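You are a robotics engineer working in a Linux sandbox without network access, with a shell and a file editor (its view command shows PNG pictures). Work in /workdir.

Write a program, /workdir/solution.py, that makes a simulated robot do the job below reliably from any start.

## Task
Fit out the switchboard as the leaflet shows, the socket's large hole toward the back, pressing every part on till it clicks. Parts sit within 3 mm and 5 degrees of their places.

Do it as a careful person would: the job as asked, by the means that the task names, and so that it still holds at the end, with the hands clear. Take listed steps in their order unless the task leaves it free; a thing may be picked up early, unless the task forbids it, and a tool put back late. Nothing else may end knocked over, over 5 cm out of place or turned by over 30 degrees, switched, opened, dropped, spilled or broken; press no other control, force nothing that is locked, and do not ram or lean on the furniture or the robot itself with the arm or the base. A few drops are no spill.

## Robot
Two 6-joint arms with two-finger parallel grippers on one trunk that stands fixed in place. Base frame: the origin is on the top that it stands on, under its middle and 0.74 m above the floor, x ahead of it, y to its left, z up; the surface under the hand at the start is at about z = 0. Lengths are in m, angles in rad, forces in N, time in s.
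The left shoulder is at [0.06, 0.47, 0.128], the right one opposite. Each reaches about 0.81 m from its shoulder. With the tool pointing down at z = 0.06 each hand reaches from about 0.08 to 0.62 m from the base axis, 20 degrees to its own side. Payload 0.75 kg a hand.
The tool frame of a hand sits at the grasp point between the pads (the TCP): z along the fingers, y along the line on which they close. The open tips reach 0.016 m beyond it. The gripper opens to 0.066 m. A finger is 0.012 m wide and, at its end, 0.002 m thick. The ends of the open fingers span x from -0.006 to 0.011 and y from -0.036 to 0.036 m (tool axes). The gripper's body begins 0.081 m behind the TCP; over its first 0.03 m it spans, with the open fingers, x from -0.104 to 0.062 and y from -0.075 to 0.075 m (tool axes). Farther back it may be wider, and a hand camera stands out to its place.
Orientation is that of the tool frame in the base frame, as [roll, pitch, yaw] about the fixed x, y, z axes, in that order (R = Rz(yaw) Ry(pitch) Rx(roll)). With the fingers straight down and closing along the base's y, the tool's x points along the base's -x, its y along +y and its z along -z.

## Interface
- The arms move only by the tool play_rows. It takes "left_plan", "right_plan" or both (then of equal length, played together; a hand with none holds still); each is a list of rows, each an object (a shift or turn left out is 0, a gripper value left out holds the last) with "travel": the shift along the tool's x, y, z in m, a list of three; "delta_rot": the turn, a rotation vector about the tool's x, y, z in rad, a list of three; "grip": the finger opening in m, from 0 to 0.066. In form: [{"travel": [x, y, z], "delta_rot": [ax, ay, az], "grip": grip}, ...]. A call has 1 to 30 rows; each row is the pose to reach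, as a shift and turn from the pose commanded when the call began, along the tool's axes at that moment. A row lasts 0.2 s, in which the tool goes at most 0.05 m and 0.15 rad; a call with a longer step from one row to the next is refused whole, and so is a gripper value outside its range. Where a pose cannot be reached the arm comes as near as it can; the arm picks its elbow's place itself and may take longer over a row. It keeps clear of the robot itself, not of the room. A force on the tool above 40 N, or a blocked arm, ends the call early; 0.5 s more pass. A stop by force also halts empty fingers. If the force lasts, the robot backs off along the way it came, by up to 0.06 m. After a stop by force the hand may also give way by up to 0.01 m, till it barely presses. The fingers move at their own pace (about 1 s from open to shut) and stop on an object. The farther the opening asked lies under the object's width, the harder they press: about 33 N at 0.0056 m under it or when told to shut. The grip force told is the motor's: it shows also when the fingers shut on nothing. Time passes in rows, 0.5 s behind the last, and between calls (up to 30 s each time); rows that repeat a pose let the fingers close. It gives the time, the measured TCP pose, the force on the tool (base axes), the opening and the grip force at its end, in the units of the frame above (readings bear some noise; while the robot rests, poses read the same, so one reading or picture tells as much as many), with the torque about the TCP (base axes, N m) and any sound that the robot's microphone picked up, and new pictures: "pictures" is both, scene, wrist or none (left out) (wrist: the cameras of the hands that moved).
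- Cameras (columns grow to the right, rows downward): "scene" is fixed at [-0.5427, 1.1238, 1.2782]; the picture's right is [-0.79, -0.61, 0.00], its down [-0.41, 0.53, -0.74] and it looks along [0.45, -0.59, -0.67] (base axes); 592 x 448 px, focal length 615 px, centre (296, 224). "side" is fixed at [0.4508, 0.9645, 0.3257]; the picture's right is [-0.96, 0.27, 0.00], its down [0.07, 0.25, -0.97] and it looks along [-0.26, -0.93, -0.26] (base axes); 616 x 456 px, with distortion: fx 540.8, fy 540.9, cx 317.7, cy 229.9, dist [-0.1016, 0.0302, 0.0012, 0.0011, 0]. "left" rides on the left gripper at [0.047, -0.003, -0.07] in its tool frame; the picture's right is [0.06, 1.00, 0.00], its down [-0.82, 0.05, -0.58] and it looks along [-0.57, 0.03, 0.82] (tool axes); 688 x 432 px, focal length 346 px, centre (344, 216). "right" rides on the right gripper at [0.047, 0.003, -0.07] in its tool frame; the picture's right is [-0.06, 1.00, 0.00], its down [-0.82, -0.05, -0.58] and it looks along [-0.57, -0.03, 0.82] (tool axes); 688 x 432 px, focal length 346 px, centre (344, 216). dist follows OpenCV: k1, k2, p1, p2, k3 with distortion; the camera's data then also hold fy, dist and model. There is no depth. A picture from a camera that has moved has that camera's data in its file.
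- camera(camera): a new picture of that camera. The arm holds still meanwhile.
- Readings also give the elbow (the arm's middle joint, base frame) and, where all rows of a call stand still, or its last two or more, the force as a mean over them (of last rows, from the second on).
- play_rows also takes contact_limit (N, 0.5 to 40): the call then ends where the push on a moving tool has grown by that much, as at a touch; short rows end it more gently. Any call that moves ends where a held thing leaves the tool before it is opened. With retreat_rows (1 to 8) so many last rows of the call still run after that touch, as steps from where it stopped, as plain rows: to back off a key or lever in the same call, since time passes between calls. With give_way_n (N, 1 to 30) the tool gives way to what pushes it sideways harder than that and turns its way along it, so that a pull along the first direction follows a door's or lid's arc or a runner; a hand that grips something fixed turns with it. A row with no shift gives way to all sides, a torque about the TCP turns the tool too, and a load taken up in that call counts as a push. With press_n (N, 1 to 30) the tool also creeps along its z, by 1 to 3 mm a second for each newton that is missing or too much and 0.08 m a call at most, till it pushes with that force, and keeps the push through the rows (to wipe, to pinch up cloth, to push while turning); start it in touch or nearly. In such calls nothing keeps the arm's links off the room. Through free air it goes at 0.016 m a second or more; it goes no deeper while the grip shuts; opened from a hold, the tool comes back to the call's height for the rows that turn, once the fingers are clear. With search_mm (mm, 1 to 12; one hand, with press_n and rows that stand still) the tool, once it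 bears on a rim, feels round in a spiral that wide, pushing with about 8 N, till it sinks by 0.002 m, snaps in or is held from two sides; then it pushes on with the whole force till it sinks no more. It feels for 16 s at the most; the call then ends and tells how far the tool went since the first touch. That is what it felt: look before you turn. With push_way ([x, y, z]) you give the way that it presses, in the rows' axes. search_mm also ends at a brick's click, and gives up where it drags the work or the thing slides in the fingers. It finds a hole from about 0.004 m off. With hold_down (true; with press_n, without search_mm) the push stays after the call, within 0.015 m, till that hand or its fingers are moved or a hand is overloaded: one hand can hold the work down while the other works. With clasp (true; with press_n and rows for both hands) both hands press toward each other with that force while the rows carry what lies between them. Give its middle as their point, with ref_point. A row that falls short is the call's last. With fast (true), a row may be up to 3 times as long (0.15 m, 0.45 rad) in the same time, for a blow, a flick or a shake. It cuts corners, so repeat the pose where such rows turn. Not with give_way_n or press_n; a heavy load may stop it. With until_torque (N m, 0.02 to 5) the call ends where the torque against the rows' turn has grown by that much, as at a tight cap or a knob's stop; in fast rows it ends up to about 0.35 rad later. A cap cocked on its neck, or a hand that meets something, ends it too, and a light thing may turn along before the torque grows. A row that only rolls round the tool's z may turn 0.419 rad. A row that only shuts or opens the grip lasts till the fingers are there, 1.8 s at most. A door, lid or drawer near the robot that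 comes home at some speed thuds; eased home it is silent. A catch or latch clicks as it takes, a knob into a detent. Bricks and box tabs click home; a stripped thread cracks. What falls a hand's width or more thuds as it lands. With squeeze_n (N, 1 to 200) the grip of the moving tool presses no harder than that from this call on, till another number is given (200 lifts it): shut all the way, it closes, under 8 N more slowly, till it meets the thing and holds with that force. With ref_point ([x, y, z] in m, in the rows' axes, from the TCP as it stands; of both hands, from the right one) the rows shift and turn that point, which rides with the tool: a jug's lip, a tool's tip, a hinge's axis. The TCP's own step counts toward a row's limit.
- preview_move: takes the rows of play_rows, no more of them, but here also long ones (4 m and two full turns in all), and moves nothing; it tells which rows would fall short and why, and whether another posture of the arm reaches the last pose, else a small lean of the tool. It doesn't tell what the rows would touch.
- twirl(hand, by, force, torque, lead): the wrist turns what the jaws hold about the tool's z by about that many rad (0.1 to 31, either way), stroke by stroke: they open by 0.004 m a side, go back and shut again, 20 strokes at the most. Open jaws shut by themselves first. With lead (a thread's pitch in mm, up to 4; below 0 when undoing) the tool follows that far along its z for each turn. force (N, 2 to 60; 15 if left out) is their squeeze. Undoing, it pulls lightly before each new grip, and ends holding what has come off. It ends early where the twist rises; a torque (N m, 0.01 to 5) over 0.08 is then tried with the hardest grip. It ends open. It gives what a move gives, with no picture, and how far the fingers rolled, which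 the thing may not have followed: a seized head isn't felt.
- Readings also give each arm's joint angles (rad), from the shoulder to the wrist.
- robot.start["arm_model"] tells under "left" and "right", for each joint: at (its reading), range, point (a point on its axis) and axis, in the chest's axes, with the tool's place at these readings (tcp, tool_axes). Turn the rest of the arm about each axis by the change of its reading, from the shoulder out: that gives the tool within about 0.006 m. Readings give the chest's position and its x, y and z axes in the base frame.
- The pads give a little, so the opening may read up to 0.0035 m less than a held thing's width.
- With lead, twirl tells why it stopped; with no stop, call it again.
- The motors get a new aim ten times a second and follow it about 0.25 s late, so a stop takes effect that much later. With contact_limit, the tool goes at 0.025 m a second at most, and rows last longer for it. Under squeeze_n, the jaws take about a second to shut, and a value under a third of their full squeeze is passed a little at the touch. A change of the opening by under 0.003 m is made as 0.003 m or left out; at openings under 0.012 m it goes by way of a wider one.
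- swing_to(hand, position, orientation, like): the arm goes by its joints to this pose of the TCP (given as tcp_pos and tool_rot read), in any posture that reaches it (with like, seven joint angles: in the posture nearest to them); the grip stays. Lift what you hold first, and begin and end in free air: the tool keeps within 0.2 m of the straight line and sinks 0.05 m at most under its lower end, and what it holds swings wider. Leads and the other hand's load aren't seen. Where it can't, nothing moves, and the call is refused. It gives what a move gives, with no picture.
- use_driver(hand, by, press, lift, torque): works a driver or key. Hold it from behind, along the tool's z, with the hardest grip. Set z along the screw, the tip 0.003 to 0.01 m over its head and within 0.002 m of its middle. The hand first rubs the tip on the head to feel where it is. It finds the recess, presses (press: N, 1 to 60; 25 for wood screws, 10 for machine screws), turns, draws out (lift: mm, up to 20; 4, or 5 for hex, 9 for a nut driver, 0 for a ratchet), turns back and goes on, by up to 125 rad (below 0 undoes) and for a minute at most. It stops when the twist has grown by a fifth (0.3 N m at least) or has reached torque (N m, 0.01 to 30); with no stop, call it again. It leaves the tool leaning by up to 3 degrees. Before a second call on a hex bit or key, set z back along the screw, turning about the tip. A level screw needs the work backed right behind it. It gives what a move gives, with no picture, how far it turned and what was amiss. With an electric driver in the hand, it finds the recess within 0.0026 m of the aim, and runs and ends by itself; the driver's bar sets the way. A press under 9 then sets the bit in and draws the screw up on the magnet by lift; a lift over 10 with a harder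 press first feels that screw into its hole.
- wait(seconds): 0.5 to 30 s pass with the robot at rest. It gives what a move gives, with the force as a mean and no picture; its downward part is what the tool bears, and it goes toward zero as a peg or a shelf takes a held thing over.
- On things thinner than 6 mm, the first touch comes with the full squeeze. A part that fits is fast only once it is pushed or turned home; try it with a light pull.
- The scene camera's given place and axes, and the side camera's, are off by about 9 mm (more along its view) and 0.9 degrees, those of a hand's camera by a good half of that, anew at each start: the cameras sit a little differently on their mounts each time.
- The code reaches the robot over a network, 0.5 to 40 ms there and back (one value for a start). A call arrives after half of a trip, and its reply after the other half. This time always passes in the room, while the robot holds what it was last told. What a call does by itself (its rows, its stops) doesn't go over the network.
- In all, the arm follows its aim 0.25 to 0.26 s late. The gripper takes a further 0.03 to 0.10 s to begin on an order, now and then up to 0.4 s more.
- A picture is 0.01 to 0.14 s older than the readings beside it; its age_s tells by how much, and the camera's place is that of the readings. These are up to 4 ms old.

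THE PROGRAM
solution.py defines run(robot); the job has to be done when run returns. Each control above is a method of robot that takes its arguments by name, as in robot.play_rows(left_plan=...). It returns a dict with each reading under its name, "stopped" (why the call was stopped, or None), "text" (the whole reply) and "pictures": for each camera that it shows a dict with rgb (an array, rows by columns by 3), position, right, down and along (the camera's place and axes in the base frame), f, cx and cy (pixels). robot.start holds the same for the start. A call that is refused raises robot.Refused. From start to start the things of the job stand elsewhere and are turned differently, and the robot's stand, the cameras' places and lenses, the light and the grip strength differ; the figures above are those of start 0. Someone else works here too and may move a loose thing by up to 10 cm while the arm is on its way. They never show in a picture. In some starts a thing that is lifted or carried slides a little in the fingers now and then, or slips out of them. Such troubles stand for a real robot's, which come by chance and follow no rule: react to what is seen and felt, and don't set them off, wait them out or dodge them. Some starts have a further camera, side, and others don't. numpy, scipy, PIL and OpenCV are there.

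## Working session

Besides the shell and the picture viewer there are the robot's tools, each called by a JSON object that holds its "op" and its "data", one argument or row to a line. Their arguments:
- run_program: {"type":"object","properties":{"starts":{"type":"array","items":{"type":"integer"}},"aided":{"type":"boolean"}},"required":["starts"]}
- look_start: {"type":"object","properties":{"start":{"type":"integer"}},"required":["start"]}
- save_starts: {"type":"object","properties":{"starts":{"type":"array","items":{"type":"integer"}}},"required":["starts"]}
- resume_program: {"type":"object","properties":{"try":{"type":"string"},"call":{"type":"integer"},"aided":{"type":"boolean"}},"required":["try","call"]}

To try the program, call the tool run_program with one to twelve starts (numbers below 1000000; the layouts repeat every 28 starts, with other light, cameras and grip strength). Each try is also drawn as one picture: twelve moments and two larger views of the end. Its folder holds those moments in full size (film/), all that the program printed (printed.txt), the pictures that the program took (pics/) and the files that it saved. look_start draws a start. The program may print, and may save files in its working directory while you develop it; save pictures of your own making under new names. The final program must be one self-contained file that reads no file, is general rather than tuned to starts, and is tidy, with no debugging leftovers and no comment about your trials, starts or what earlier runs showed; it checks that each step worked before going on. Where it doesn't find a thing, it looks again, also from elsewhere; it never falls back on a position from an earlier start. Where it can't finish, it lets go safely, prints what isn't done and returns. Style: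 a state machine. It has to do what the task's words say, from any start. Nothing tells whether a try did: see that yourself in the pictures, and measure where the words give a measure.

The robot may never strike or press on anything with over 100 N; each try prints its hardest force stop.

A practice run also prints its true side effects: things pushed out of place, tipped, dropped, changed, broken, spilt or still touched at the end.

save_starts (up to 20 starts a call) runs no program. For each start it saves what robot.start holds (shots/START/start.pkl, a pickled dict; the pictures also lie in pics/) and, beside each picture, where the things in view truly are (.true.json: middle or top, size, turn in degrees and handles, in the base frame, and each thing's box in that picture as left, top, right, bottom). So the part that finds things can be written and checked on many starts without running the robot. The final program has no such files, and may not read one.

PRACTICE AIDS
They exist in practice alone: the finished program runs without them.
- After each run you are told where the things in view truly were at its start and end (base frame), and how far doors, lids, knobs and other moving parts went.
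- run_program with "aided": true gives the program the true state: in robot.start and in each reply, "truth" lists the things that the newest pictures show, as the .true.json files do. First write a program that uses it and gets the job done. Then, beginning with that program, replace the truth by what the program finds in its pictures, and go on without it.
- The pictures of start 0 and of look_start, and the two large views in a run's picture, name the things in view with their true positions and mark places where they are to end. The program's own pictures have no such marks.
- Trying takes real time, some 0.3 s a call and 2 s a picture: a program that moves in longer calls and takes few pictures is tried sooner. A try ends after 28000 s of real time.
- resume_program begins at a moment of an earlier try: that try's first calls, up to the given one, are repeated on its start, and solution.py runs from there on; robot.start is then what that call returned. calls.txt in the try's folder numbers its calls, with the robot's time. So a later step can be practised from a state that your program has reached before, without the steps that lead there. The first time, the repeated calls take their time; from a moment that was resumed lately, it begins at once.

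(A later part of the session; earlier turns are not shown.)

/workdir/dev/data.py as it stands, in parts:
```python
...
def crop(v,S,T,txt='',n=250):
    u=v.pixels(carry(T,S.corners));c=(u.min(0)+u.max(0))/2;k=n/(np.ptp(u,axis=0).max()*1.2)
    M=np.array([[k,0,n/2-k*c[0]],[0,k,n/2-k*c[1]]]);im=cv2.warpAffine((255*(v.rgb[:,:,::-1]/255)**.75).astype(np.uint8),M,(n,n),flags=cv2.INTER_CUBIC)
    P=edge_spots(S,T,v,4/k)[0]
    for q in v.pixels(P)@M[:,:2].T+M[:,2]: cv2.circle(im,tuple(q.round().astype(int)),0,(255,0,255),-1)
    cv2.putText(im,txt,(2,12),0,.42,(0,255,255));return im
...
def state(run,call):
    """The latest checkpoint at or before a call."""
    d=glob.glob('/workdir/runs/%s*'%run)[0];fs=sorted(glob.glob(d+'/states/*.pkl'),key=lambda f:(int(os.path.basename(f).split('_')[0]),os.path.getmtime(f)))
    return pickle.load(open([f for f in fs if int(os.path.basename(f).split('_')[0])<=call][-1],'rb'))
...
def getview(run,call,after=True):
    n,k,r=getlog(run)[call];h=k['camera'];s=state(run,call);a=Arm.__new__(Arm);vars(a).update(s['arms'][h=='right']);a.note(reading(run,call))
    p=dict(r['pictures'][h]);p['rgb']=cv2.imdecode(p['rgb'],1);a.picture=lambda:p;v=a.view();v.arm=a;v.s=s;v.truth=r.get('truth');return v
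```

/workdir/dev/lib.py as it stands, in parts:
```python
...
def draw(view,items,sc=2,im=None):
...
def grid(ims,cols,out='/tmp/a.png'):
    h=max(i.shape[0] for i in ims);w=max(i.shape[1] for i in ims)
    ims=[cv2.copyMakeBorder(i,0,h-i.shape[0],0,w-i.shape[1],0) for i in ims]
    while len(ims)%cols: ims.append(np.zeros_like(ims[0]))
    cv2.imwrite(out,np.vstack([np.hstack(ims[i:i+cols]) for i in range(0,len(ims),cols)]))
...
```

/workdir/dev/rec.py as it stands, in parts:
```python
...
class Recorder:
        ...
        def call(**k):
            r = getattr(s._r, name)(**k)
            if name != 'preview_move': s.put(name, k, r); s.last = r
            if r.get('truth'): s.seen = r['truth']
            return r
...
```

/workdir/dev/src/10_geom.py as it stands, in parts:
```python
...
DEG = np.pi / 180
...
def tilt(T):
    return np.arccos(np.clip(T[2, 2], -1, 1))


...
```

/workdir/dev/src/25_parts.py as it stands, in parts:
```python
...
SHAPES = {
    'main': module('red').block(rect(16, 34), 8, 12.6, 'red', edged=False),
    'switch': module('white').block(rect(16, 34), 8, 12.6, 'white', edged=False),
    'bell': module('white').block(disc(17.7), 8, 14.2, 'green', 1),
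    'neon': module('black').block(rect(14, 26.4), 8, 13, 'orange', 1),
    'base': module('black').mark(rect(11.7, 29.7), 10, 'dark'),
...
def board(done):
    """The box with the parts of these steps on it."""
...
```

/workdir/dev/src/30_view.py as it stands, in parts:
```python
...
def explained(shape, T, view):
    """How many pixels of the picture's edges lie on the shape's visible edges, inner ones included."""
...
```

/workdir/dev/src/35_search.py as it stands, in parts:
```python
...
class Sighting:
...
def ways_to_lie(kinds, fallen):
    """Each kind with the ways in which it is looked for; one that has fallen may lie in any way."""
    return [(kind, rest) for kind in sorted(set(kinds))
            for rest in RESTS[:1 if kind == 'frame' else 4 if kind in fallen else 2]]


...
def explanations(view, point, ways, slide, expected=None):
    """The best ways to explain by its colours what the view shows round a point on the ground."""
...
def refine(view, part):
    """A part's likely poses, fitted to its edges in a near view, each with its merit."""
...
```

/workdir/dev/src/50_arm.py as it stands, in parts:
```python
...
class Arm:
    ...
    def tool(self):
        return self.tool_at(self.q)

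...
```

{"op": "run_program", "data": {
  "starts": [4,8,21,15,1,10],
  "aided": true
}}

```text
start 4: the program ran to its end; ended at 389 s after 215 calls; force stops 12, the hardest at 50 N; side effects: sb box is still touched; sb main is still touched; picture: runs/018_start4/film.png
truly, at the start (base frame, m): switchboard box middle [0.293, 0.007, 0.019], turned -90.0 degrees; red main switch middle [0.253, 0.331, 0.02], turned -90.0 degrees; black fuse base middle [0.253, -0.239, 0.019], turned -90.0 degrees; orange neon indicator middle [0.253, 0.203, 0.02], turned -90.0 degrees; white switch module middle [0.253, -0.137, 0.02], turned -90.0 degrees; grey fan regulator middle [0.251, -0.325, 0.024], turned -123.0 degrees; three pin socket module middle [0.253, 0.267, 0.019], turned -90.0 degrees; white switch module middle [0.24, 0.377, 0.017], turned -167.0 degrees; white switch module middle [0.348, 0.155, 0.02], turned -90.0 degrees; white switch module middle [0.348, -0.141, 0.02], turned -90.0 degrees; green bell push middle [0.253, -0.188, 0.021], turned -90.0 degrees; china fuse carrier middle [0.348, 0.252, 0.014], turned 25.0 degrees; black regulator knob middle [0.115, -0.36, 0.008], turned 172.0 degrees; gold cover frame middle [0.363, 0.407, 0.009], turned 105.0 degrees; gold cover frame middle [0.35, -0.283, 0.011], turned -90.0 degrees; right module board middle [0.303, -0.253, 0.003], turned -90.0 degrees
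truly, at the end (base frame, m): switchboard box middle [0.118, 0.099, 0.019], turned -177.0 degrees; red main switch middle [0.333, 0.432, 0.236], turned 0.0 degrees; black fuse base middle [0.253, -0.239, 0.019], turned -90.0 degrees; orange neon indicator middle [0.253, 0.203, 0.02], turned -90.0 degrees; white switch module middle [0.253, -0.137, 0.02], turned -90.0 degrees; grey fan regulator middle [0.251, -0.325, 0.024], turned -123.0 degrees; three pin socket module middle [0.253, 0.267, 0.019], turned -90.0 degrees; white switch module middle [0.24, 0.377, 0.017], turned -167.0 degrees; white switch module middle [0.348, 0.155, 0.02], turned -90.0 degrees; white switch module middle [0.348, -0.141, 0.02], turned -90.0 degrees; green bell push middle [0.253, -0.188, 0.021], turned -90.0 degrees; china fuse carrier middle [0.348, 0.252, 0.014], turned 24.0 degrees; black regulator knob middle [0.115, -0.36, 0.008], turned 172.0 degrees; gold cover frame middle [0.363, 0.407, 0.009], turned 105.0 degrees; gold cover frame middle [0.35, -0.283, 0.011], turned -90.0 degrees; left module board middle [0.303, 0.267, 0.003], turned -90.0 degrees
step 1: the main does not click
step 1: the main is no longer there
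step 1: the left arm was stopped
step 1: the left arm was stopped
step 1: the left arm was stopped
step 1: the left arm was stopped
step 1: the left arm was stopped
step 1: the left arm was stopped
step 1: the left arm was stopped
step 1: the left arm was stopped
step 1: the left arm was stopped
step 1: the left arm was stopped
step 1: the left arm was stopped
at the end: the left arm was stopped
not done: main, base, neon, switch, regulator, socket, switch, switch, switch, bell, knob, carrier, frame, frame

start 8: the program ran to its end; ended at 1010 s after 485 calls; force stops 1, the hardest at 48 N; side effects: none; picture: runs/018_start8/film.png
truly, at the start (base frame, m): switchboard box middle [0.293, 0.007, 0.019], turned -90.0 degrees; red main switch middle [0.253, 0.331, 0.02], turned -90.0 degrees; black fuse base middle [0.253, -0.239, 0.019], turned -90.0 degrees; orange neon indicator middle [0.253, 0.203, 0.02], turned -90.0 degrees; white switch module middle [0.4, -0.188, 0.014], turned 0.0 degrees; grey fan regulator middle [0.122, -0.351, 0.018], turned 80.0 degrees; three pin socket module middle [0.253, 0.267, 0.019], turned -90.0 degrees; white switch module middle [0.226, 0.399, 0.017], turned 136.0 degrees; white switch module middle [0.348, 0.155, 0.02], turned -90.0 degrees; white switch module middle [0.375, -0.254, 0.017], turned 91.0 degrees; green bell push middle [0.253, -0.188, 0.021], turned -90.0 degrees; china fuse carrier middle [0.253, 0.153, 0.017], turned -90.0 degrees; black regulator knob middle [0.253, -0.367, 0.014], turned -90.0 degrees; gold cover frame middle [0.35, 0.297, 0.011], turned -90.0 degrees; gold cover frame middle [0.372, -0.391, 0.008], turned 38.0 degrees; switchboard leaflet middle [0.523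, 0.068, 0.133], turned -94.0 degrees
truly, at the end (base frame, m): switchboard box middle [0.269, 0.028, 0.019], turned -98.0 degrees; red main switch middle [0.315, 0.078, 0.037], turned -98.0 degrees; black fuse base middle [0.312, 0.056, 0.036], turned 82.0 degrees; orange neon indicator middle [0.309, 0.034, 0.037], turned 82.0 degrees; white switch module middle [0.128, -0.145, 0.014], turned -179.0 degrees; grey fan regulator middle [0.122, -0.351, 0.018], turned 80.0 degrees; three pin socket module middle [0.26, 0.27, 0.019], turned -91.0 degrees; white switch module middle [0.095, 0.115, 0.014], turned 33.0 degrees; white switch module middle [0.164, 0.091, 0.014], turned -150.0 degrees; white switch module middle [0.351, -0.23, 0.02], turned 150.0 degrees; green bell push middle [0.253, -0.188, 0.021], turned -90.0 degrees; china fuse carrier middle [0.258, 0.156, 0.017], turned -91.0 degrees; black regulator knob middle [0.253, -0.367, 0.014], turned -90.0 degrees; gold cover frame middle [0.357, 0.298, 0.011], turned -91.0 degrees; gold cover frame middle [0.372, -0.391, 0.008], turned 38.0 degrees; left module board middle [0.31, 0.269, 0.003], turned -91.0 degrees
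step 1: the left arm was stopped
step 3: the neon is not where it was seen
step 3: the neon is not where it was seen
step 3: the neon is not where it was seen
step 3: the neon is not where it was seen
step 3: the neon is not where it was seen
step 4: the switch is not where it was seen
step 4: the switch is not where it was seen
step 4: the switch is not where it was seen
step 4: the switch is not where it was seen
step 4: the switch is no longer there
step 4: the switch is no longer there
step 4: the switch does not click
step 4: the switch is not where it was seen
step 4: the switch is not where it was seen
step 4: the switch is no longer there
step 4: the switch does not click
step 4: the switch is not where it was seen
step 4: the switch is not where it was seen
not done: switch, regulator, socket, switch, switch, switch, bell, knob, carrier, frame, frame

start 21: the program ran to its end; ended at 738 s after 342 calls; force stops 0; side effects: none; picture: runs/018_start21/film.png
truly, at the start (base frame, m): switchboard box middle [0.293, 0.007, 0.019], turned -90.0 degrees; red main switch middle [0.23, 0.333, 0.017], turned 128.0 degrees; black fuse base middle [0.253, -0.239, 0.019], turned -90.0 degrees; orange neon indicator middle [0.253, 0.203, 0.02], turned -90.0 degrees; white switch module middle [0.253, -0.137, 0.02], turned -90.0 degrees; grey fan regulator middle [0.181, -0.405, 0.018], turned -97.0 degrees; three pin socket module middle [0.253, 0.267, 0.019], turned -90.0 degrees; white switch module middle [0.203, 0.399, 0.013], turned -160.0 degrees; white switch module middle [0.348, 0.155, 0.02], turned -90.0 degrees; white switch module middle [0.395, -0.188, 0.015], turned -23.0 degrees; green bell push middle [0.253, -0.188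, 0.021], turned -90.0 degrees; china fuse carrier middle [0.302, 0.417, 0.011], turned 64.0 degrees; black regulator knob middle [0.298, -0.395, 0.012], turned -109.0 degrees; gold cover frame middle [0.35, 0.297, 0.011], turned -90.0 degrees; gold cover frame middle [0.393, -0.312, 0.01], turned -179.0 degrees; right module board middle [0.303, -0.253, 0.003], turned -90.0 degrees
truly, at the end (base frame, m): switchboard box middle [0.293, 0.007, 0.019], turned -90.0 degrees; red main switch middle [0.331, 0.063, 0.037], turned 90.0 degrees; black fuse base middle [0.331, 0.041, 0.036], turned 90.0 degrees; orange neon indicator middle [0.331, 0.018, 0.037], turned 90.0 degrees; white switch module middle [0.331, -0.004, 0.037], turned -90.0 degrees; grey fan regulator middle [0.181, -0.405, 0.018], turned -97.0 degrees; three pin socket module middle [0.253, 0.267, 0.019], turned -90.0 degrees; white switch module middle [0.203, 0.399, 0.013], turned -160.0 degrees; white switch module middle [0.348, 0.155, 0.02], turned -90.0 degrees; white switch module middle [0.395, -0.188, 0.015], turned -23.0 degrees; green bell push middle [0.253, -0.188, 0.021], turned -90.0 degrees; china fuse carrier middle [0.302, 0.417, 0.011], turned 64.0 degrees; black regulator knob middle [0.298, -0.395, 0.012], turned -109.0 degrees; gold cover frame middle [0.35, 0.297, 0.011], turned -90.0 degrees; gold cover frame middle [0.393, -0.312, 0.01], turned -179.0 degrees; left module board middle [0.303, 0.267, 0.003], turned -90.0 degrees
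step 3: the neon is not where it was seen
step 3: the neon is not where it was seen
step 3: the neon is not where it was seen
step 5: the right arm was stopped
step 5: the right arm was stopped
step 5: the right arm was stopped
step 5: the right arm was stopped
step 5: the right arm was stopped
step 5: the right arm was stopped
step 5: the right arm was stopped
step 5: the right arm was stopped
step 5: the right arm was stopped
step 5: the right arm was stopped
step 5: the right arm was stopped
step 5: the right arm was stopped
step 5: the right arm was stopped
not done: regulator, socket, switch, switch, switch, bell, knob, carrier, frame, frame

start 15: the program ran to its end; ended at 2736 s after 1549 calls; force stops 0; side effects: none; picture: runs/018_start15/film.png
truly, at the start (base frame, m): switchboard box middle [0.243, 0.007, 0.019], turned -90.0 degrees; red main switch middle [0.175, 0.334, 0.017], turned 19.0 degrees; black fuse base middle [0.203, -0.239, 0.019], turned -90.0 degrees; orange neon indicator middle [0.203, 0.203, 0.02], turned -90.0 degrees; white switch module middle [0.203, -0.137, 0.02], turned -90.0 degrees; grey fan regulator middle [0.174, -0.384, 0.024], turned 73.0 degrees; three pin socket module middle [0.203, 0.267, 0.019], turned -90.0 degrees; white switch module middle [0.222, 0.417, 0.013], turned 71.0 degrees; white switch module middle [0.298, 0.155, 0.02], turned -90.0 degrees; white switch module middle [0.298, -0.141, 0.02], turned -90.0 degrees; green bell push middle [0.279, -0.307, 0.017], turned -24.0 degrees; china fuse carrier middle [0.203, 0.153, 0.017], turned -90.0 degrees; black regulator knob middle [0.113, -0.271, 0.008], turned 157.0 degrees; gold cover frame middle [0.314, 0.414, 0.009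], turned 98.0 degrees; gold cover frame middle [0.309, -0.402, 0.008], turned 7.0 degrees; switchboard leaflet middle [0.492, 0.073, 0.133], turned -92.0 degrees
truly, at the end (base frame, m): switchboard box middle [0.243, 0.007, 0.019], turned -90.0 degrees; red main switch middle [0.281, 0.063, 0.037], turned -90.0 degrees; black fuse base middle [0.281, 0.041, 0.036], turned 90.0 degrees; orange neon indicator middle [0.281, 0.018, 0.037], turned -90.0 degrees; white switch module middle [0.281, -0.004, 0.038], turned -90.0 degrees; grey fan regulator middle [0.281, -0.038, 0.041], turned -90.0 degrees; three pin socket module middle [0.205, 0.052, 0.036], turned -90.0 degrees; white switch module middle [0.1, 0.2, 0.014], turned -150.0 degrees; white switch module middle [0.205, -0.004, 0.037], turned -91.0 degrees; white switch module middle [0.205, 0.018, 0.037], turned -91.0 degrees; green bell push middle [0.279, -0.307, 0.017], turned -24.0 degrees; china fuse carrier middle [0.211, 0.145, 0.017], turned -89.0 degrees; black regulator knob middle [0.113, -0.271, 0.008], turned 157.0 degrees; gold cover frame middle [0.318, 0.412, 0.009], turned 101.0 degrees; gold cover frame middle [0.309, -0.402, 0.008], turned 7.0 degrees; left module board middle [0.259, 0.26, 0.003], turned -89.0 degrees
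step 1: the main does not click
step 3: the neon is not where it was seen
step 3: the neon is not where it was seen
step 3: the neon is not where it was seen
step 3: the neon is not where it was seen
step 4: the switch is not where it was seen
step 7: the switch is not where it was seen
step 7: the switch is not where it was seen
step 7: the switch is not where it was seen
step 7: the switch is not where it was seen
step 7: the switch does not click
step 7: the switch does not click
step 7: the switch does not enter
step 7: the switch is not where it was seen
step 7: the switch does not click
step 8: the switch is not where it was seen
step 8: the switch is not where it was seen
step 8: the switch does not enter
step 8: the switch is not where it was seen
step 8: the switch is not where it was seen
step 8: the switch is not where it was seen
step 9: the switch is not where it was seen
step 9: the switch is not where it was seen
step 9: the switch does not click
step 9: the switch is not where it was seen
step 9: the switch does not click
step 9: the switch is not where it was seen
step 9: the switch is not where it was seen
step 9: the switch is not where it was seen
step 9: the switch is not where it was seen
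step 9: the switch is not where it was seen
step 9: the switch is not where it was seen
step 9: the switch does not enter
step 9: the switch is not where it was seen
not done: switch, bell, knob, carrier, frame, frame

start 1: the program ran to its end; ended at 1170 s after 600 calls; force stops 0; side effects: none; picture: runs/018_start1/film.png
truly, at the start (base frame, m): switchboard box middle [0.293, 0.013, 0.019], turned -92.0 degrees; red main switch middle [0.219, 0.362, 0.014], turned 178.0 degrees; black fuse base middle [0.246, -0.232, 0.019], turned -92.0 degrees; orange neon indicator middle [0.259, 0.21, 0.02], turned -92.0 degrees; white switch module middle [0.249, -0.13, 0.02], turned -92.0 degrees; grey fan regulator middle [0.168, -0.305, 0.018], turned 132.0 degrees; three pin socket module middle [0.261, 0.274, 0.019], turned -92.0 degrees; white switch module middle [0.321, 0.416, 0.015], turned 88.0 degrees; white switch module middle [0.234, 0.422, 0.013], turned 82.0 degrees; white switch module middle [0.401, -0.136, 0.011], turned -3.0 degrees; green bell push middle [0.248, -0.181, 0.021], turned -92.0 degrees; china fuse carrier middle [0.257, 0.16, 0.017], turned -92.0 degrees; black regulator knob middle [0.204, -0.379, 0.012], turned 151.0 degrees; gold cover frame middle [0.358, 0.301, 0.011], turned -92.0 degrees; gold cover frame middle [0.375, -0.369, 0.008], turned -112.0 degrees; right module board middle [0.296, -0.247, 0.003], turned -92.0 degrees
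truly, at the end (base frame, m): switchboard box middle [0.293, 0.013, 0.019], turned -92.0 degrees; red main switch middle [0.333, 0.068, 0.038], turned 88.0 degrees; black fuse base middle [0.332, 0.045, 0.036], turned 88.0 degrees; orange neon indicator middle [0.332, 0.023, 0.037], turned 88.0 degrees; white switch module middle [0.331, 0.001, 0.037], turned 88.0 degrees; grey fan regulator middle [0.33, -0.033, 0.041], turned -92.0 degrees; three pin socket module middle [0.257, 0.059, 0.036], turned -92.0 degrees; white switch module middle [0.255, 0.003, 0.037], turned 89.0 degrees; white switch module middle [0.255, 0.025, 0.038], turned -91.0 degrees; white switch module middle [0.171, -0.108, 0.014], turned -180.0 degrees; green bell push middle [0.248, -0.181, 0.021], turned -92.0 degrees; china fuse carrier middle [0.257, 0.16, 0.017], turned -92.0 degrees; black regulator knob middle [0.204, -0.379, 0.012], turned 151.0 degrees; gold cover frame middle [0.358, 0.301, 0.011], turned -92.0 degrees; gold cover frame middle [0.375, -0.369, 0.008], turned -112.0 degrees; left module board middle [0.311, 0.272, 0.003], turned -92.0 degrees
step 4: the switch is no longer there
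step 4: the switch is not where it was seen
step 4: the switch is not where it was seen
step 4: the switch is not where it was seen
step 4: the switch is not where it was seen
step 4: the switch is not where it was seen
step 4: the switch is no longer there
step 9: the switch is not where it was seen
step 9: the switch is not where it was seen
step 9: the switch is not where it was seen
step 9: the switch is not where it was seen
step 9: the switch is not where it was seen
step 9: the switch is not where it was seen
step 9: the switch is not where it was seen
step 9: the switch is not where it was seen
step 9: the switch is not where it was seen
step 9: the switch is not where it was seen
step 9: the switch is not where it was seen
step 9: the switch is not where it was seen
step 9: the switch is not where it was seen
not done: switch, bell, knob, carrier, frame, frame

start 10: the program ran to its end; ended at 1148 s after 613 calls; force stops 0; side effects: none; picture: runs/018_start10/film.png
truly, at the start (base frame, m): switchboard box middle [0.293, 0.007, 0.019], turned -90.0 degrees; red main switch middle [0.231, 0.331, 0.017], turned -60.0 degrees; black fuse base middle [0.384, -0.203, 0.019], turned 171.0 degrees; orange neon indicator middle [0.253, 0.203, 0.02], turned -90.0 degrees; white switch module middle [0.253, -0.137, 0.02], turned -90.0 degrees; grey fan regulator middle [0.191, -0.411, 0.018], turned -135.0 degrees; three pin socket module middle [0.253, 0.267, 0.019], turned -90.0 degrees; white switch module middle [0.282, 0.391, 0.017], turned -86.0 degrees; white switch module middle [0.348, 0.155, 0.02], turned -90.0 degrees; white switch module middle [0.4, -0.146, 0.015], turned -34.0 degrees; green bell push middle [0.253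, -0.188, 0.021], turned -90.0 degrees; china fuse carrier middle [0.253, 0.153, 0.017], turned -90.0 degrees; black regulator knob middle [0.133, -0.302, 0.008], turned 34.0 degrees; gold cover frame middle [0.35, 0.297, 0.011], turned -90.0 degrees; gold cover frame middle [0.338, -0.389, 0.01], turned -92.0 degrees; right module board middle [0.303, -0.253, 0.003], turned -90.0 degrees
truly, at the end (base frame, m): switchboard box middle [0.293, 0.007, 0.019], turned -90.0 degrees; red main switch middle [0.331, 0.063, 0.038], turned -90.0 degrees; black fuse base middle [0.331, 0.041, 0.036], turned 90.0 degrees; orange neon indicator middle [0.331, 0.018, 0.037], turned -90.0 degrees; white switch module middle [0.331, -0.004, 0.038], turned -90.0 degrees; grey fan regulator middle [0.331, -0.038, 0.041], turned 90.0 degrees; three pin socket module middle [0.255, 0.052, 0.036], turned -90.0 degrees; white switch module middle [0.173, 0.133, 0.014], turned -180.0 degrees; white switch module middle [0.255, 0.018, 0.037], turned -90.0 degrees; white switch module middle [0.178, -0.111, 0.014], turned -179.0 degrees; green bell push middle [0.253, -0.188, 0.021], turned -90.0 degrees; china fuse carrier middle [0.253, 0.153, 0.017], turned -90.0 degrees; black regulator knob middle [0.133, -0.302, 0.008], turned 34.0 degrees; gold cover frame middle [0.35, 0.297, 0.011], turned -90.0 degrees; gold cover frame middle [0.338, -0.389, 0.01], turned -92.0 degrees; left module board middle [0.303, 0.267, 0.003], turned -90.0 degrees
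step 1: the main does not click
step 2: the base does not click
step 4: the switch is no longer there
step 7: the switch is not where it was seen
step 8: the switch is not where it was seen
step 8: the switch is not where it was seen
step 8: the switch is not where it was seen
step 8: the switch is not where it was seen
step 8: the switch is not where it was seen
step 8: the switch is not where it was seen
step 8: the switch is not where it was seen
step 8: the switch is not where it was seen
step 8: the switch is not where it was seen
step 8: the switch is not where it was seen
step 8: the switch is not where it was seen
step 8: the switch is not where it was seen
step 8: the switch is not where it was seen
not done: switch, switch, bell, knob, carrier, frame, frame
```

```bash
cd /workdir/runs; cut -c1-230 018_start4/notes.txt | head -90
```

```text
[0] == CALIBRATE 0 main left t=0 wall=0
[5]    mount [ 43.5  -4.4 -64.8] 0.9297384807588442
[11]    mount [ 46.2  -0.4 -65.9] 0.9749235179313704
[16]    find_box 0.83
[16]    box [301.7   9.7  32.7]
[18]    find_box 0.96
[18]    box [298.3  13.3  28.8]
[20]    find_box 0.90
[20]    box [292.3  14.1  25.8]
[22]    find_box 0.87
[22]    box [297.9  10.5  32.8]
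[24]    find_box 0.90
[24]    box [297.4  10.4  31.8]
[26]    find_box 0.92
[26]    box [298.3   9.7  34.2]
[31]    find_box 0.97
[31]    box [282.6   6.   34.4]
[33]    find_box 0.95
[33]    box [284.3   7.7  38.9]
[35]    find_box 0.97
[35]    box [289.5   9.2  42.7]
[37]    find_box 0.91
[37]    box [285.3   4.3  34.6]
[39]    find_box 0.96
[39]    box [285.8   4.5  35.1]
[41]    find_box 0.96
[41]    box [284.7   3.   33.2]
[41]    errors [[-14.5   3.5 -19.2  37.9   6.6  18.2  -0.2   2.6   3. ]
 [-13.6   3.2 -13.6  50.5  -2.6 -53.7   0.5   1.7   3.2]] 1.4250179124856999
[41] == SURVEY 0 main right t=0 wall=71
[66]    sheet [465. -70.] 0.0 0.48171833
[66]    loose frame(367,403 t4 0.59) socket(255,266 t5 0.74) frame(355,-284 t1 0.50) regulator(254,-326 t8 0.79) switch(354,-136 t0 0.76) switch(259,-143 t16 0.66) switch(355,150 t7 0.76) base(257,-241 t4 0.84) switch(242,374 t85 
[66] == CHOOSE 0 main left t=0 wall=134
[66] == INSPECT 0 main left t=0 wall=134
[68]    examine main t0 0 0.95; main t6 5235 0.95;
[68]    close main [255.7 329.5  18.5] tilt 6 share 0.74 met 0.95 | true main [-2.7  1.5  1.5] t0 y-90
[68]    plan cost 3.4 (here 1.0, direct 3.4)
[68] == PICK 0 main left t=0 wall=144
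[70]    second look [-0.4 -2.7  1.  -0.3 -0.5 -0.1] 0.89
[73]    at grasp [ 0.3  1.5 -0.8  0.1 -0.2 -0.1] 59.0
[74]    width 44.0 45.0
[75] == CARRY 0 main left t=172 wall=154
[76]    hold [ 1.6 -0.5  0.1  0.6 -5.8 -0.4] 0.92
[76] == ALIGN 0 main left t=0 wall=155
[79]    hold [-0.1 -0.1  0.2  0.2  0.3  0.1] 0.86
[79]    box [ 0.4  0.2  0.9 -0.4  0.2  0. ] 0.83
[79] == INSERT 0 main left t=0 wall=162
[81]    hold [ 0.4  0.5  0.2 -0.2  6.7  0.1] 0.81
[81]    box [-0.  -0.   0.9 -0.2  0.2  0. ] 0.82
[84]    peck [-0.  0.] [ 1.7 -0.6 10.6] from [ 0.1 -1.7 18.3  0.2 -0.2 -0.1] [-1.1 -0.5  5.5]
[84] == PRESS 0 main left t=186 wall=169
[86]    push [ 1.5 -0.3  8.4] strain 19.8 [-3.6  2.2 17.6]
[87]    push [ 1.5 -0.3  7.3] strain 21.6 [-1.4  2.5 19.7]
[88]    push [ 1.5 -0.3  7.2] strain 24.5 [-4.4  6.9 22.9]
[89]    push [ 1.5 -0.1  6.4] strain 26.7 [-5.3  7.6 26.2]
[90]    push [1.2 0.2 5.7] strain 29.0 [-6.8  9.4 30.5]
[91]    push [1.3 0.5 4.3] strain 30.6 [-7.3  9.4 29.9]
[92]    push [1.3 0.3 3.7] strain 33.0 [-7.6 10.3 34.9]
[92] TROUBLE the main does not click
[92] == RECOVER 0 main left t=194 wall=178
[94] == CARRY 0 main left t=197 wall=181
[95]    hold [-0.9  0.1 -1.  -0.2 -6.1  0.4] 0.89
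[95] == SET_DOWN 0 main left t=0 wall=184
[98]    put down [ 0.8  0.3 -1.3 -0.1 -0.  -0. ] [0.2 0.4 8.5]
[102] == INSPECT 0 main left t=212 wall=195
[104]    examine main t16 0 0.90; main t13 0 0.86; main t0 0 0.90;
[104]    close main [141.8  94.1  13.7] tilt 16 share 0.46 met 0.90 | true main [-3.8  3.9  0.3] t0 y-30
[104]    plan cost 3.5 (here 1.0, direct 3.5)
[104] == PICK 0 main left t=0 wall=197
[106]    second look [-0.2  0.2 -0.  -0.5 -1.  -0.3] 0.80
[109]    at grasp [ 0.8  1.1 -1.2  0.1 -0.2  0.1] 59.0
[110]    width 43.8 45.0
[111] == CARRY 0 main left t=225 wall=205
[112]    hold [-0.8  0.2 -1.6 -0.7 15.6  0.3] 0.87
[112] == SET_DOWN 0 main left t=0 wall=209
[115]    put down [ 0.3 -0.2  0.  -0.2  0.   0.4] [-0.5  1.4 11.8]
[119] == INSPECT 0 main left t=238 wall=218
[121]    examine main t0 0 0.90; main t85 480 0.48;
[121]    close main [ 90.2 132.9  13.7] tilt 85 share 0.20 met 0.48 | true main [7.8 8.1 0.3] t0 y31
[121]    plan cost 20.2 (here 3.2, direct inf)
[121] == PICK 0 main left t=0 wall=227
[124]    second look [ 0.4 -1.2  1.5 -2.3 -1.3  0.3] 0.21
[124] TROUBLE the main is no longer there
[124] == RECOVER 0 main left t=0 wall=235
[126] == CHOOSE 0 main left t=260 wall=236
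[126] == INSPECT 0 main left t=260 wall=236
[129]    examine main t0 0 0.85; main t8 0 0.90; main t18 3048 0.86;
[129]    close main [100.2 140.6  16.4] tilt 18 share 0.67 met 0.86 | true main [-2.2  0.4 -2.4] t0 y31
[129]    plan cost 3.2 (here 0.8, direct 3.2)
[129] == PICK 0 main left t=0 wall=240
```

View /workdir/runs/018_start4/film.png

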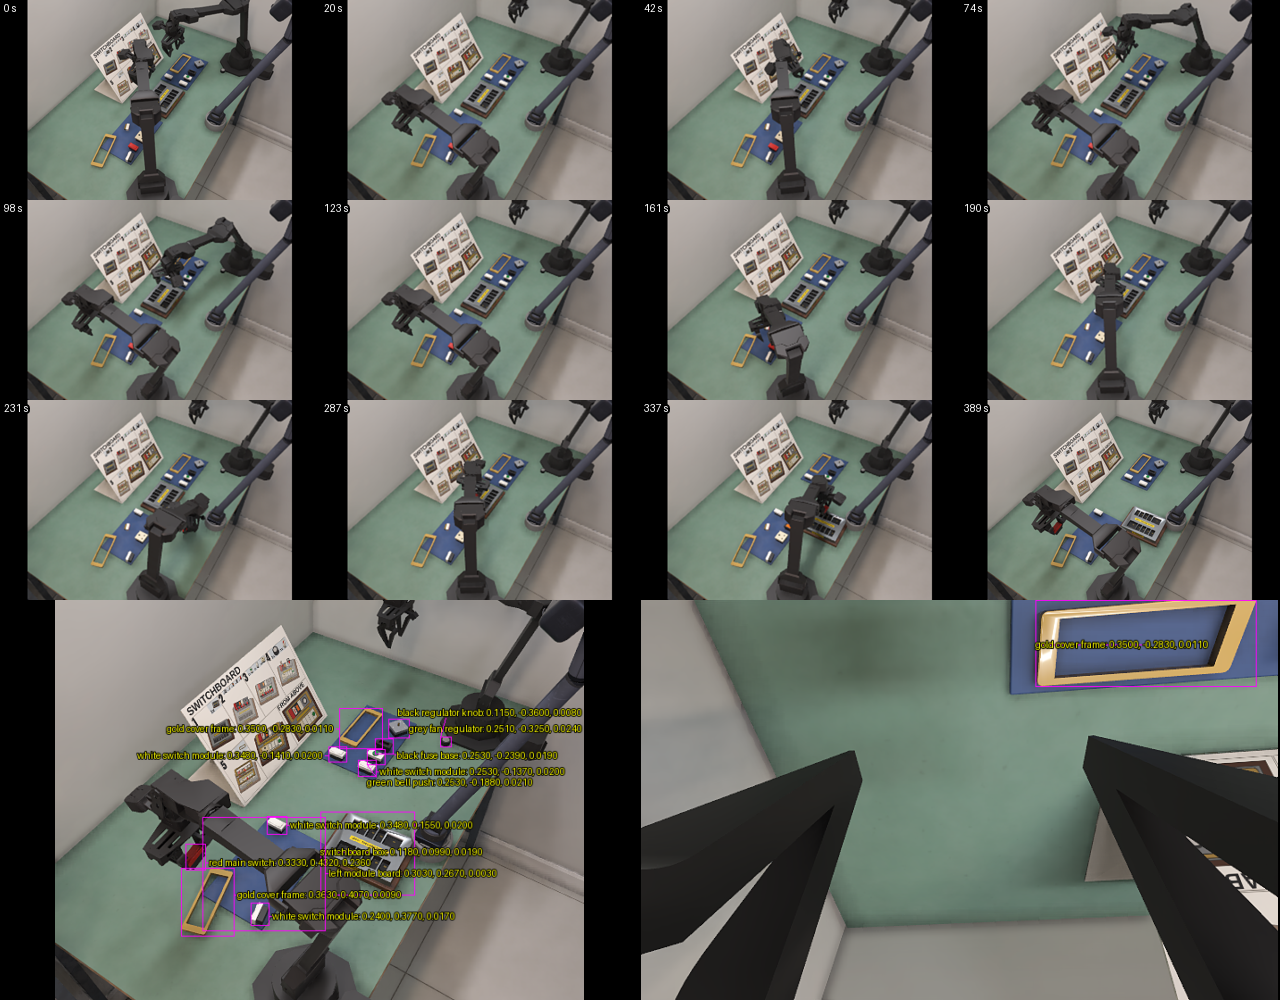

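```bash
cd /workdir/dev; cat > q14.py <<'E'
from data import *
v=getview('018_start4',68);S=SHAPES['main'];s=state('018_start4',68)
p=Sighting(**s['part']);print(p.middle)
for r in explanations(v,p.middle*(1,1,0)+Z*3,ways_to_lie(['main'],()),16,'main'):
    for m,q in refine(v,r): print(m,tilt(q.T)/DEG,q.score,q.met,explained(S,q.T,v))
cv2.imwrite('/tmp/a.png',np.vstack([draw(v,[(S,q.T,'')],1.5),cv2.resize(cv2.cvtColor((v.lines*255).astype(np.uint8),8),None,fx=1.5,fy=1.5)]))
E
python3 q14.py
```

```text
[255.73 329.5   18.52]
1892.8200889256955 14.27165667251282 976.1701756474987 0.6378717246403223 23.96474
2050.4651034147255 14.536596677477583 958.5498761908335 0.6635366662926356 28.346115
0.0 1.6582638560573455 971.6276979812325 0.9511550630096626 0.0
0.0 1.7720108970599755 975.0605743065917 0.9511347793548032 0.0
0.0 1.907033971577383 975.0605743065917 0.9511746804040265 0.0
0.0 0.10473363031301401 974.974334882647 0.9512570174886482 0.0
0.0 0.10859109133012168 974.7363744590273 0.9510593638970916 0.0
0.0 0.1033754199956602 974.974334882647 0.950994238368688 0.0
0.0 0.10805261900878392 974.974334882647 0.9510495164071413 0.0
0.0 0.1036331808209383 974.974334882647 0.9510319723068186 0.0
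```

View /tmp/a.png

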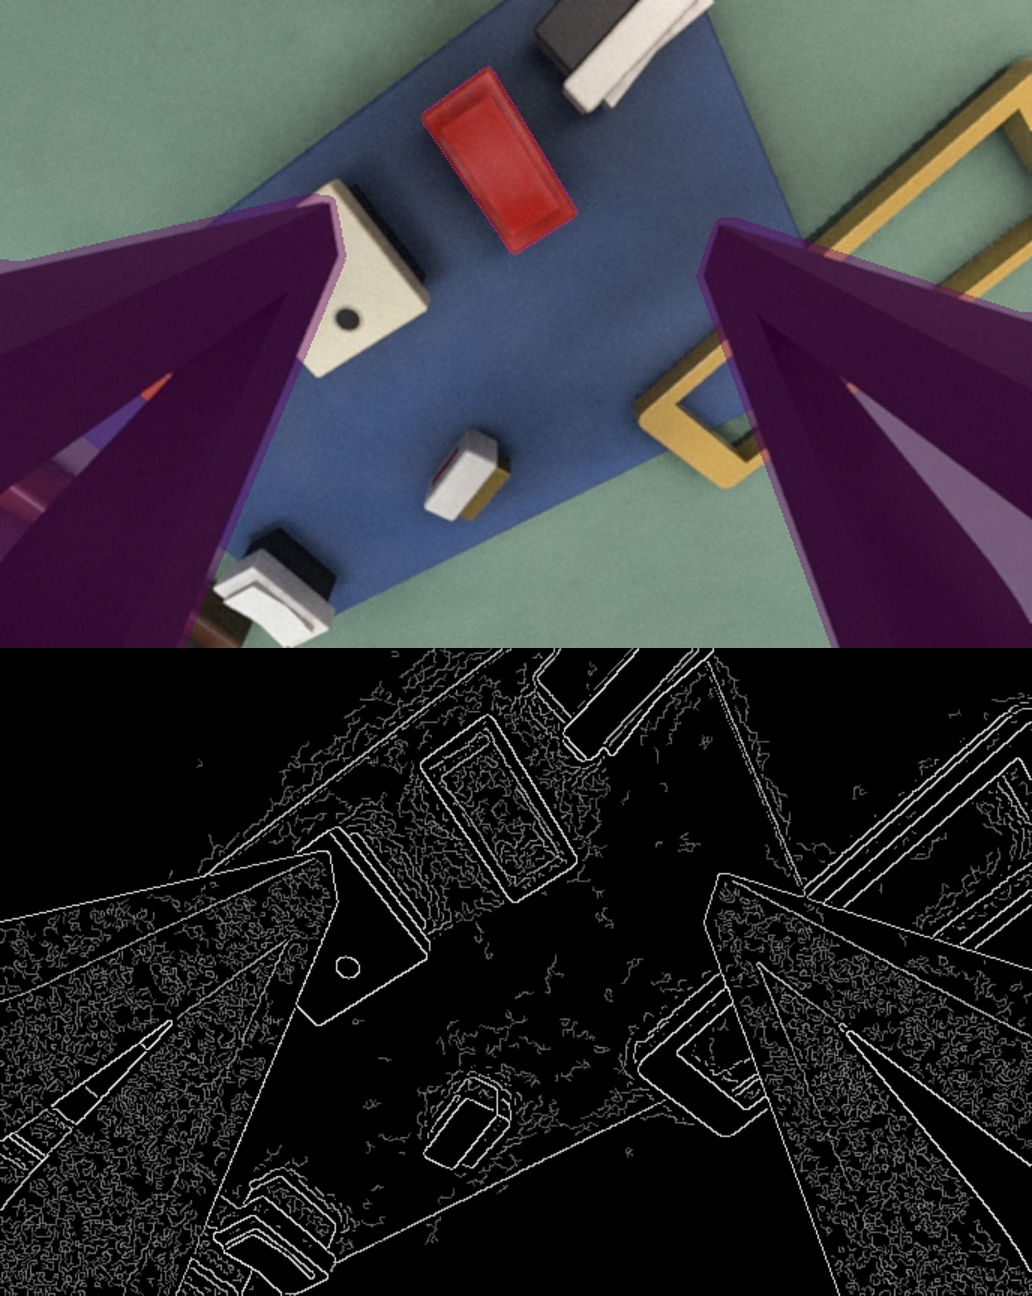

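```bash
cd /workdir/dev; cat > v4.py <<'E'
from data import *
# crops of in-hand views: run call...
ims=[]
for a in sys.argv[1:]:
    if '_' in a: run=a;continue
    c=int(a);v=getview(run,c);s=state(run,c+1);b=s['bench'];B=board(tuple(b['done']));H=s['f']['hold'];S=SHAPES[s['part']['kind']]
    T=v.arm.tool@H if H is not None else s['part']['T']
    ims.append(crop(v,S,T,str(c),500))
grid(ims,3)
E
python3 v4.py 018_start4 76 79 81 95 112 106; sed -n 90,150p ../runs/018_start4/notes.txt | cut -c1-250
```

```text
[129] == PICK 0 main left t=0 wall=240
[131]    second look [ 0.3 -0.2 -2.1 -7.5 -8.  -1.7] 0.82
[134]    at grasp [ 0.3  0.4 -1.   0.1 -0.4 -0.1] 59.0
[135]    width 44.5 45.0
[136] == CARRY 0 main left t=280 wall=249
[137]    hold [ 0.1 -0.6 -0.2  1.1 11.6 -0.5] 0.89
[137] == ALIGN 0 main left t=0 wall=250
[140]    hold [ 0.1 -0.   0.1  0.7  1.2  0.2] 0.76
[140]    box [ 0.4 -0.6  0.8 -0.2 -0.2  0.2] 0.82
[140] == INSERT 0 main left t=0 wall=258
[142]    hold [-0.   0.1  0.2  0.7  0.5  0.3] 0.84
[142]    box [-0.1 -0.1  1.  -0.3 -0.1  0.1] 0.80
[145]    peck [0. 0.] [ 0.4 -0.2  9.9] from [-0.9  0.8 19.2  0.1 -0.3  0.1] [-1.   1.5  4.5]
[145] == PRESS 0 main left t=294 wall=265
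[147]    push [0.6 0.3 4.5] strain 14.6 [-3.1  3.5 10.7]
[148]    push [0.7 0.3 3.5] strain 16.5 [-4.4  5.5 14.4]
[149]    push [0.8 0.3 3.1] strain 19.1 [-5.5  6.3 17.8]
[150]    push [0.7 0.1 1.3] strain 20.3 [-4.   6.3 20.1]
[151]    push [0.7 0.1 1.2] strain 23.2 [-6.7  9.5 25.1]
[152]    push [0.8 0.1 1.2] strain 26.2 [-7.9 13.  30.2]
[153]    STOP stopped in row 2 (left hand): the force on the tool passed its limit at 43 N (the readings are from after the stop); the commanded pose is now the measured one t: 302.4
left_tcp_pos: [0.3305, 0.0645, 0.0562]
left_tool_rot: [3.061, 0.227, 1.524]
left_wrist_force: [0.0, -0.3, 4.3]
left_moment: [0.25, 0.35, -0.03]
left_opening: 0.0442
left_gripper_force: 32.6
left_joint angles: [0.951, 0.401, 0.0, 1.62, 0.096, 0.894, -0.709]
left_elbow: [0.1599, 0.3301, 0.3811]
right_tcp_pos: [0.3392, -0.4254, 0.2382]
right_tool_rot: [3.098, -0.002, -3.103]
right_wrist_forc
[153] TROUBLE the left arm was stopped
[153] == RECOVER 0 main left t=302 wall=274
[155] == CARRY 0 main left t=305 wall=278
[156]    hold [-0.2  0.1  0.3  0.4  1.7 -0.8] 0.52
[156] == SET_DOWN 0 main left t=0 wall=282
[159]    STOP stopped in row 13 (left hand): the force on the tool passed its limit at 40 N (the readings are from after the stop); the commanded pose is now the measured one t: 316.9
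left_tcp_pos: [0.1449, 0.0494, 0.0584]
left_tool_rot: [3.048, 0.227, -0.052]
left_wrist_force: [0.2, -1.1, -0.4]
left_moment: [0.01, 0.0, -0.01]
left_opening: 0.0437
left_gripper_force: 30.6
left_joint angles: [1.258, 0.347, 0.0, 1.702, 0.276, 1.1, -2.051]
left_elbow: [0.109, 0.3199, 0.3899]
right_tcp_pos: [0.3392, -0.4253, 0.238]
right_tool_rot: [3.098, -0.002, -3.103]
right_wrist_force:
[159] TROUBLE the left arm was stopped
[159] == RECOVER 0 main left t=317 wall=292
[161] == CARRY 0 main left t=320 wall=294
[162]    hold [-1.7  1.6 -1.6  0.1 -4.7 -1.7] 0.48
[162] == SET_DOWN 0 main left t=0 wall=295
[165]    STOP stopped in row 10 (left hand): the force on the tool passed its limit at 46 N (the readings are from after the stop); the commanded pose is now the measured one t: 324.7
left_tcp_pos: [0.1431, 0.0505, 0.0538]
left_tool_rot: [3.044, 0.141, -0.103]
left_wrist_force: [0.8, -0.2, 3.8]
left_moment: [0.06, -0.07, 0.01]
left_opening: 0.0422
left_gripper_force: 32.5
```

View /tmp/a.png

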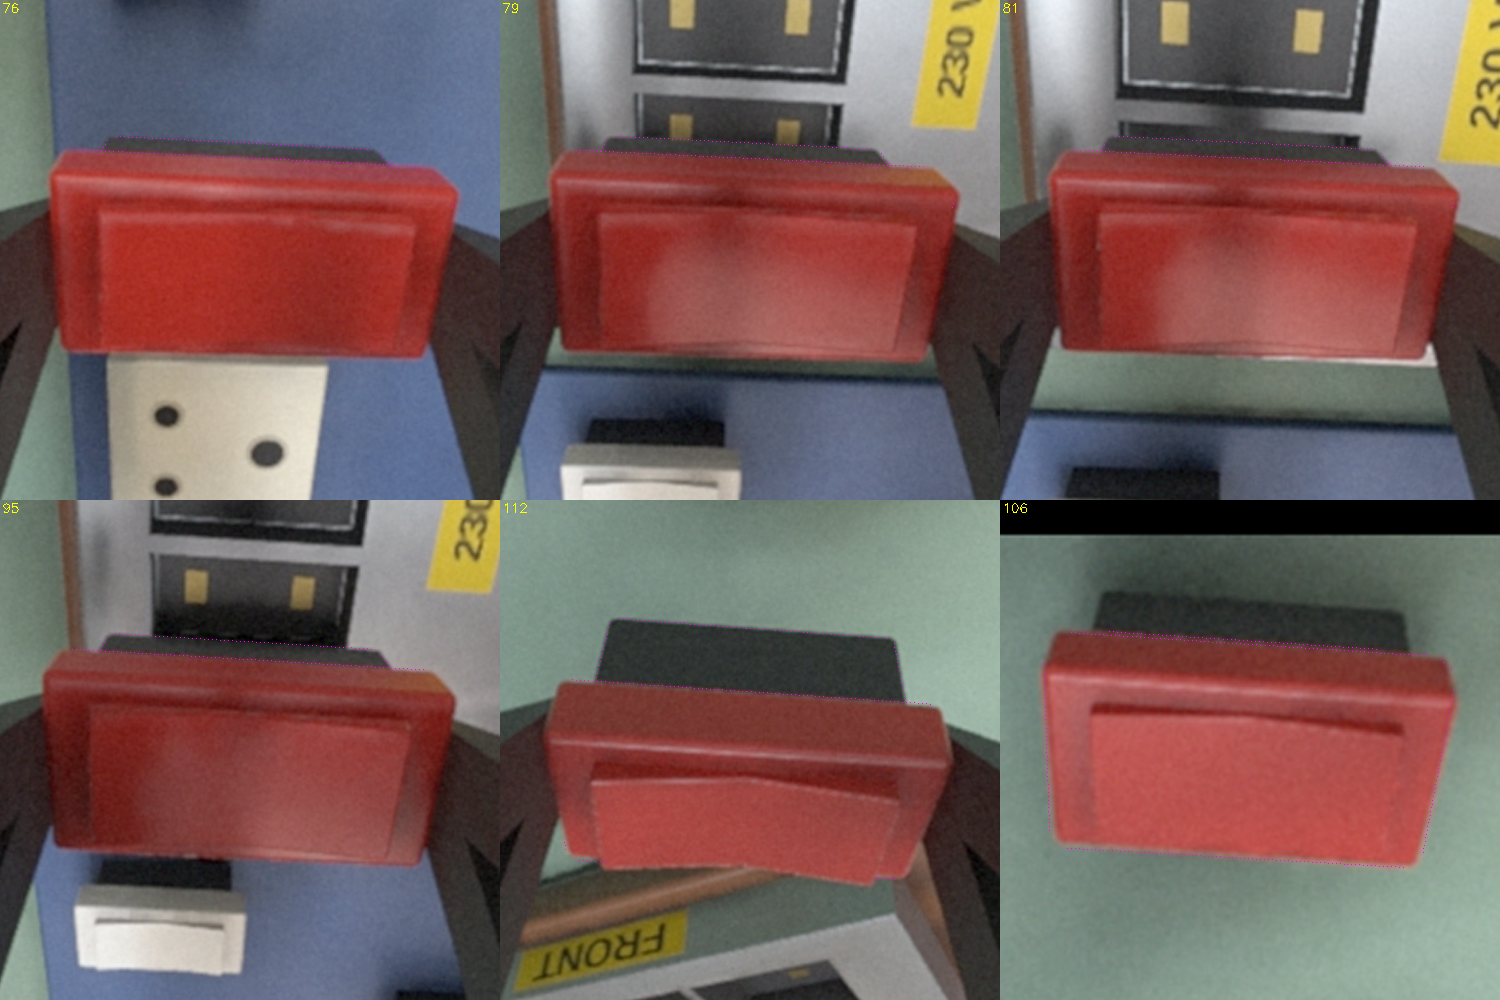

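```bash
cd /workdir/runs; for s in 8 21; do echo "#### $s"; grep -E -B7 -A3 "STOP" 018_start$s/notes.txt | grep -vE "^(left|right)_" | cut -c1-330 | head -44; done
```

```text
#### 8
[66] == CHOOSE 0 main left t=0 wall=132
[66] == INSPECT 0 main left t=0 wall=132
[68]    examine main t0 0 0.97; main t61 2613 0.63;
[68]    close main [259.7 333.1  12.6] tilt 61 share 0.46 met 0.63 | true main [-6.7 -2.1  7.4] t0 y-90
[68]    plan cost 21.5 (here 5.2, direct inf)
[68] == PICK 0 main left t=0 wall=144
[71]    second look [ 1.  -1.8 -3.6  3.3  5.8  7.9] 0.66
[75]    STOP stopped in row 3 (left hand): the force on the tool passed its limit at 48 N (the readings are from after the stop); the commanded pose is now the measured one t: 179.2
#### 21
[247] == VERIFY 3 switch right t=464 wall=407
[249]    box [ 0.  -0.1  0.2  0.2 -0.2 -0.1] 0.89
[249]    seated [ 0.1  0.  -1.7 -0.1  0.   0.2] 0.71 | true switch [-7.2  3.5 -0.2] t1 y-90
[249] == CHOOSE 3 switch right t=0 wall=409
[249] == INSPECT 4 regulator right t=0 wall=409
[252]    examine regulator t56 3158 0.46; regulator t51 4469 0.49; regulator t0 14992 0.96;
[252]    close regulator [ 185.6 -407.4   18.1] tilt 0 share 0.85 met 0.96 | true regulator [-4.6  2.4 -0.1] t0 y-97
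[254]    STOP None t: 482.9
--
[254] TROUBLE the right arm was stopped
[254] == RECOVER 4 regulator right t=483 wall=419
[256] == CHOOSE 4 regulator right t=486 wall=421
[256] == INSPECT 4 regulator right t=486 wall=421
[259]    examine regulator t51 4237 0.48; switch t24 4237 0.76; regulator t0 15582 0.97;
[259]    close regulator [ 185.5 -407.8   18.2] tilt 0 share 0.87 met 0.97 | true regulator [-4.5  2.8 -0.2] t0 y-97
[261]    STOP None t: 503.2
--
[261] TROUBLE the right arm was stopped
[261] == RECOVER 4 regulator right t=503 wall=431
[263] == CHOOSE 4 regulator right t=506 wall=433
[263] == INSPECT 4 regulator right t=506 wall=433
[266]    examine bell t23 1598 0.68; regulator t0 16021 0.96;
[266]    close regulator [ 185.9 -408.    17.5] tilt 0 share 0.89 met 0.96 | true regulator [-4.9  3.   0.5] t0 y-97
[268]    STOP None t: 523.6
--
[268] TROUBLE the right arm was stopped
[268] == RECOVER 4 regulator right t=524 wall=445
[270] == CHOOSE 4 regulator right t=526 wall=446
[270] == INSPECT 4 regulator right t=526 wall=446
[273]    examine switch t12 1449 0.48; bell t15 1538 0.63; regulator t0 16368 0.96;
[273]    close regulator [ 185.7 -407.7   17.8] tilt 0 share 0.89 met 0.96 | true regulator [-4.7  2.7  0.2] t0 y-97
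[275]    STOP None t: 544.1
--
[275] TROUBLE the right arm was stopped
[275] == RECOVER 4 regulator right t=544 wall=458
[277] == CHOOSE 4 regulator right t=547 wall=459
[277] == INSPECT 4 regulator right t=547 wall=459
[280]    examine regulator t52 4170 0.48; regulator t57 3520 0.45; regulator t5 12600 0.93; regulator t0 15198 0.95;
[280]    close regulator [ 185.4 -407.7   18.1] tilt 0 share 0.87 met 0.95 | true regulator [-4.4  2.7 -0.1] t0 y-97
[282]    STOP None t: 564.8
--
[282] TROUBLE the right arm was stopped
[282] == RECOVER 4 regulator right t=565 wall=471
[284] == CHOOSE 4 regulator right t=568 wall=473
```

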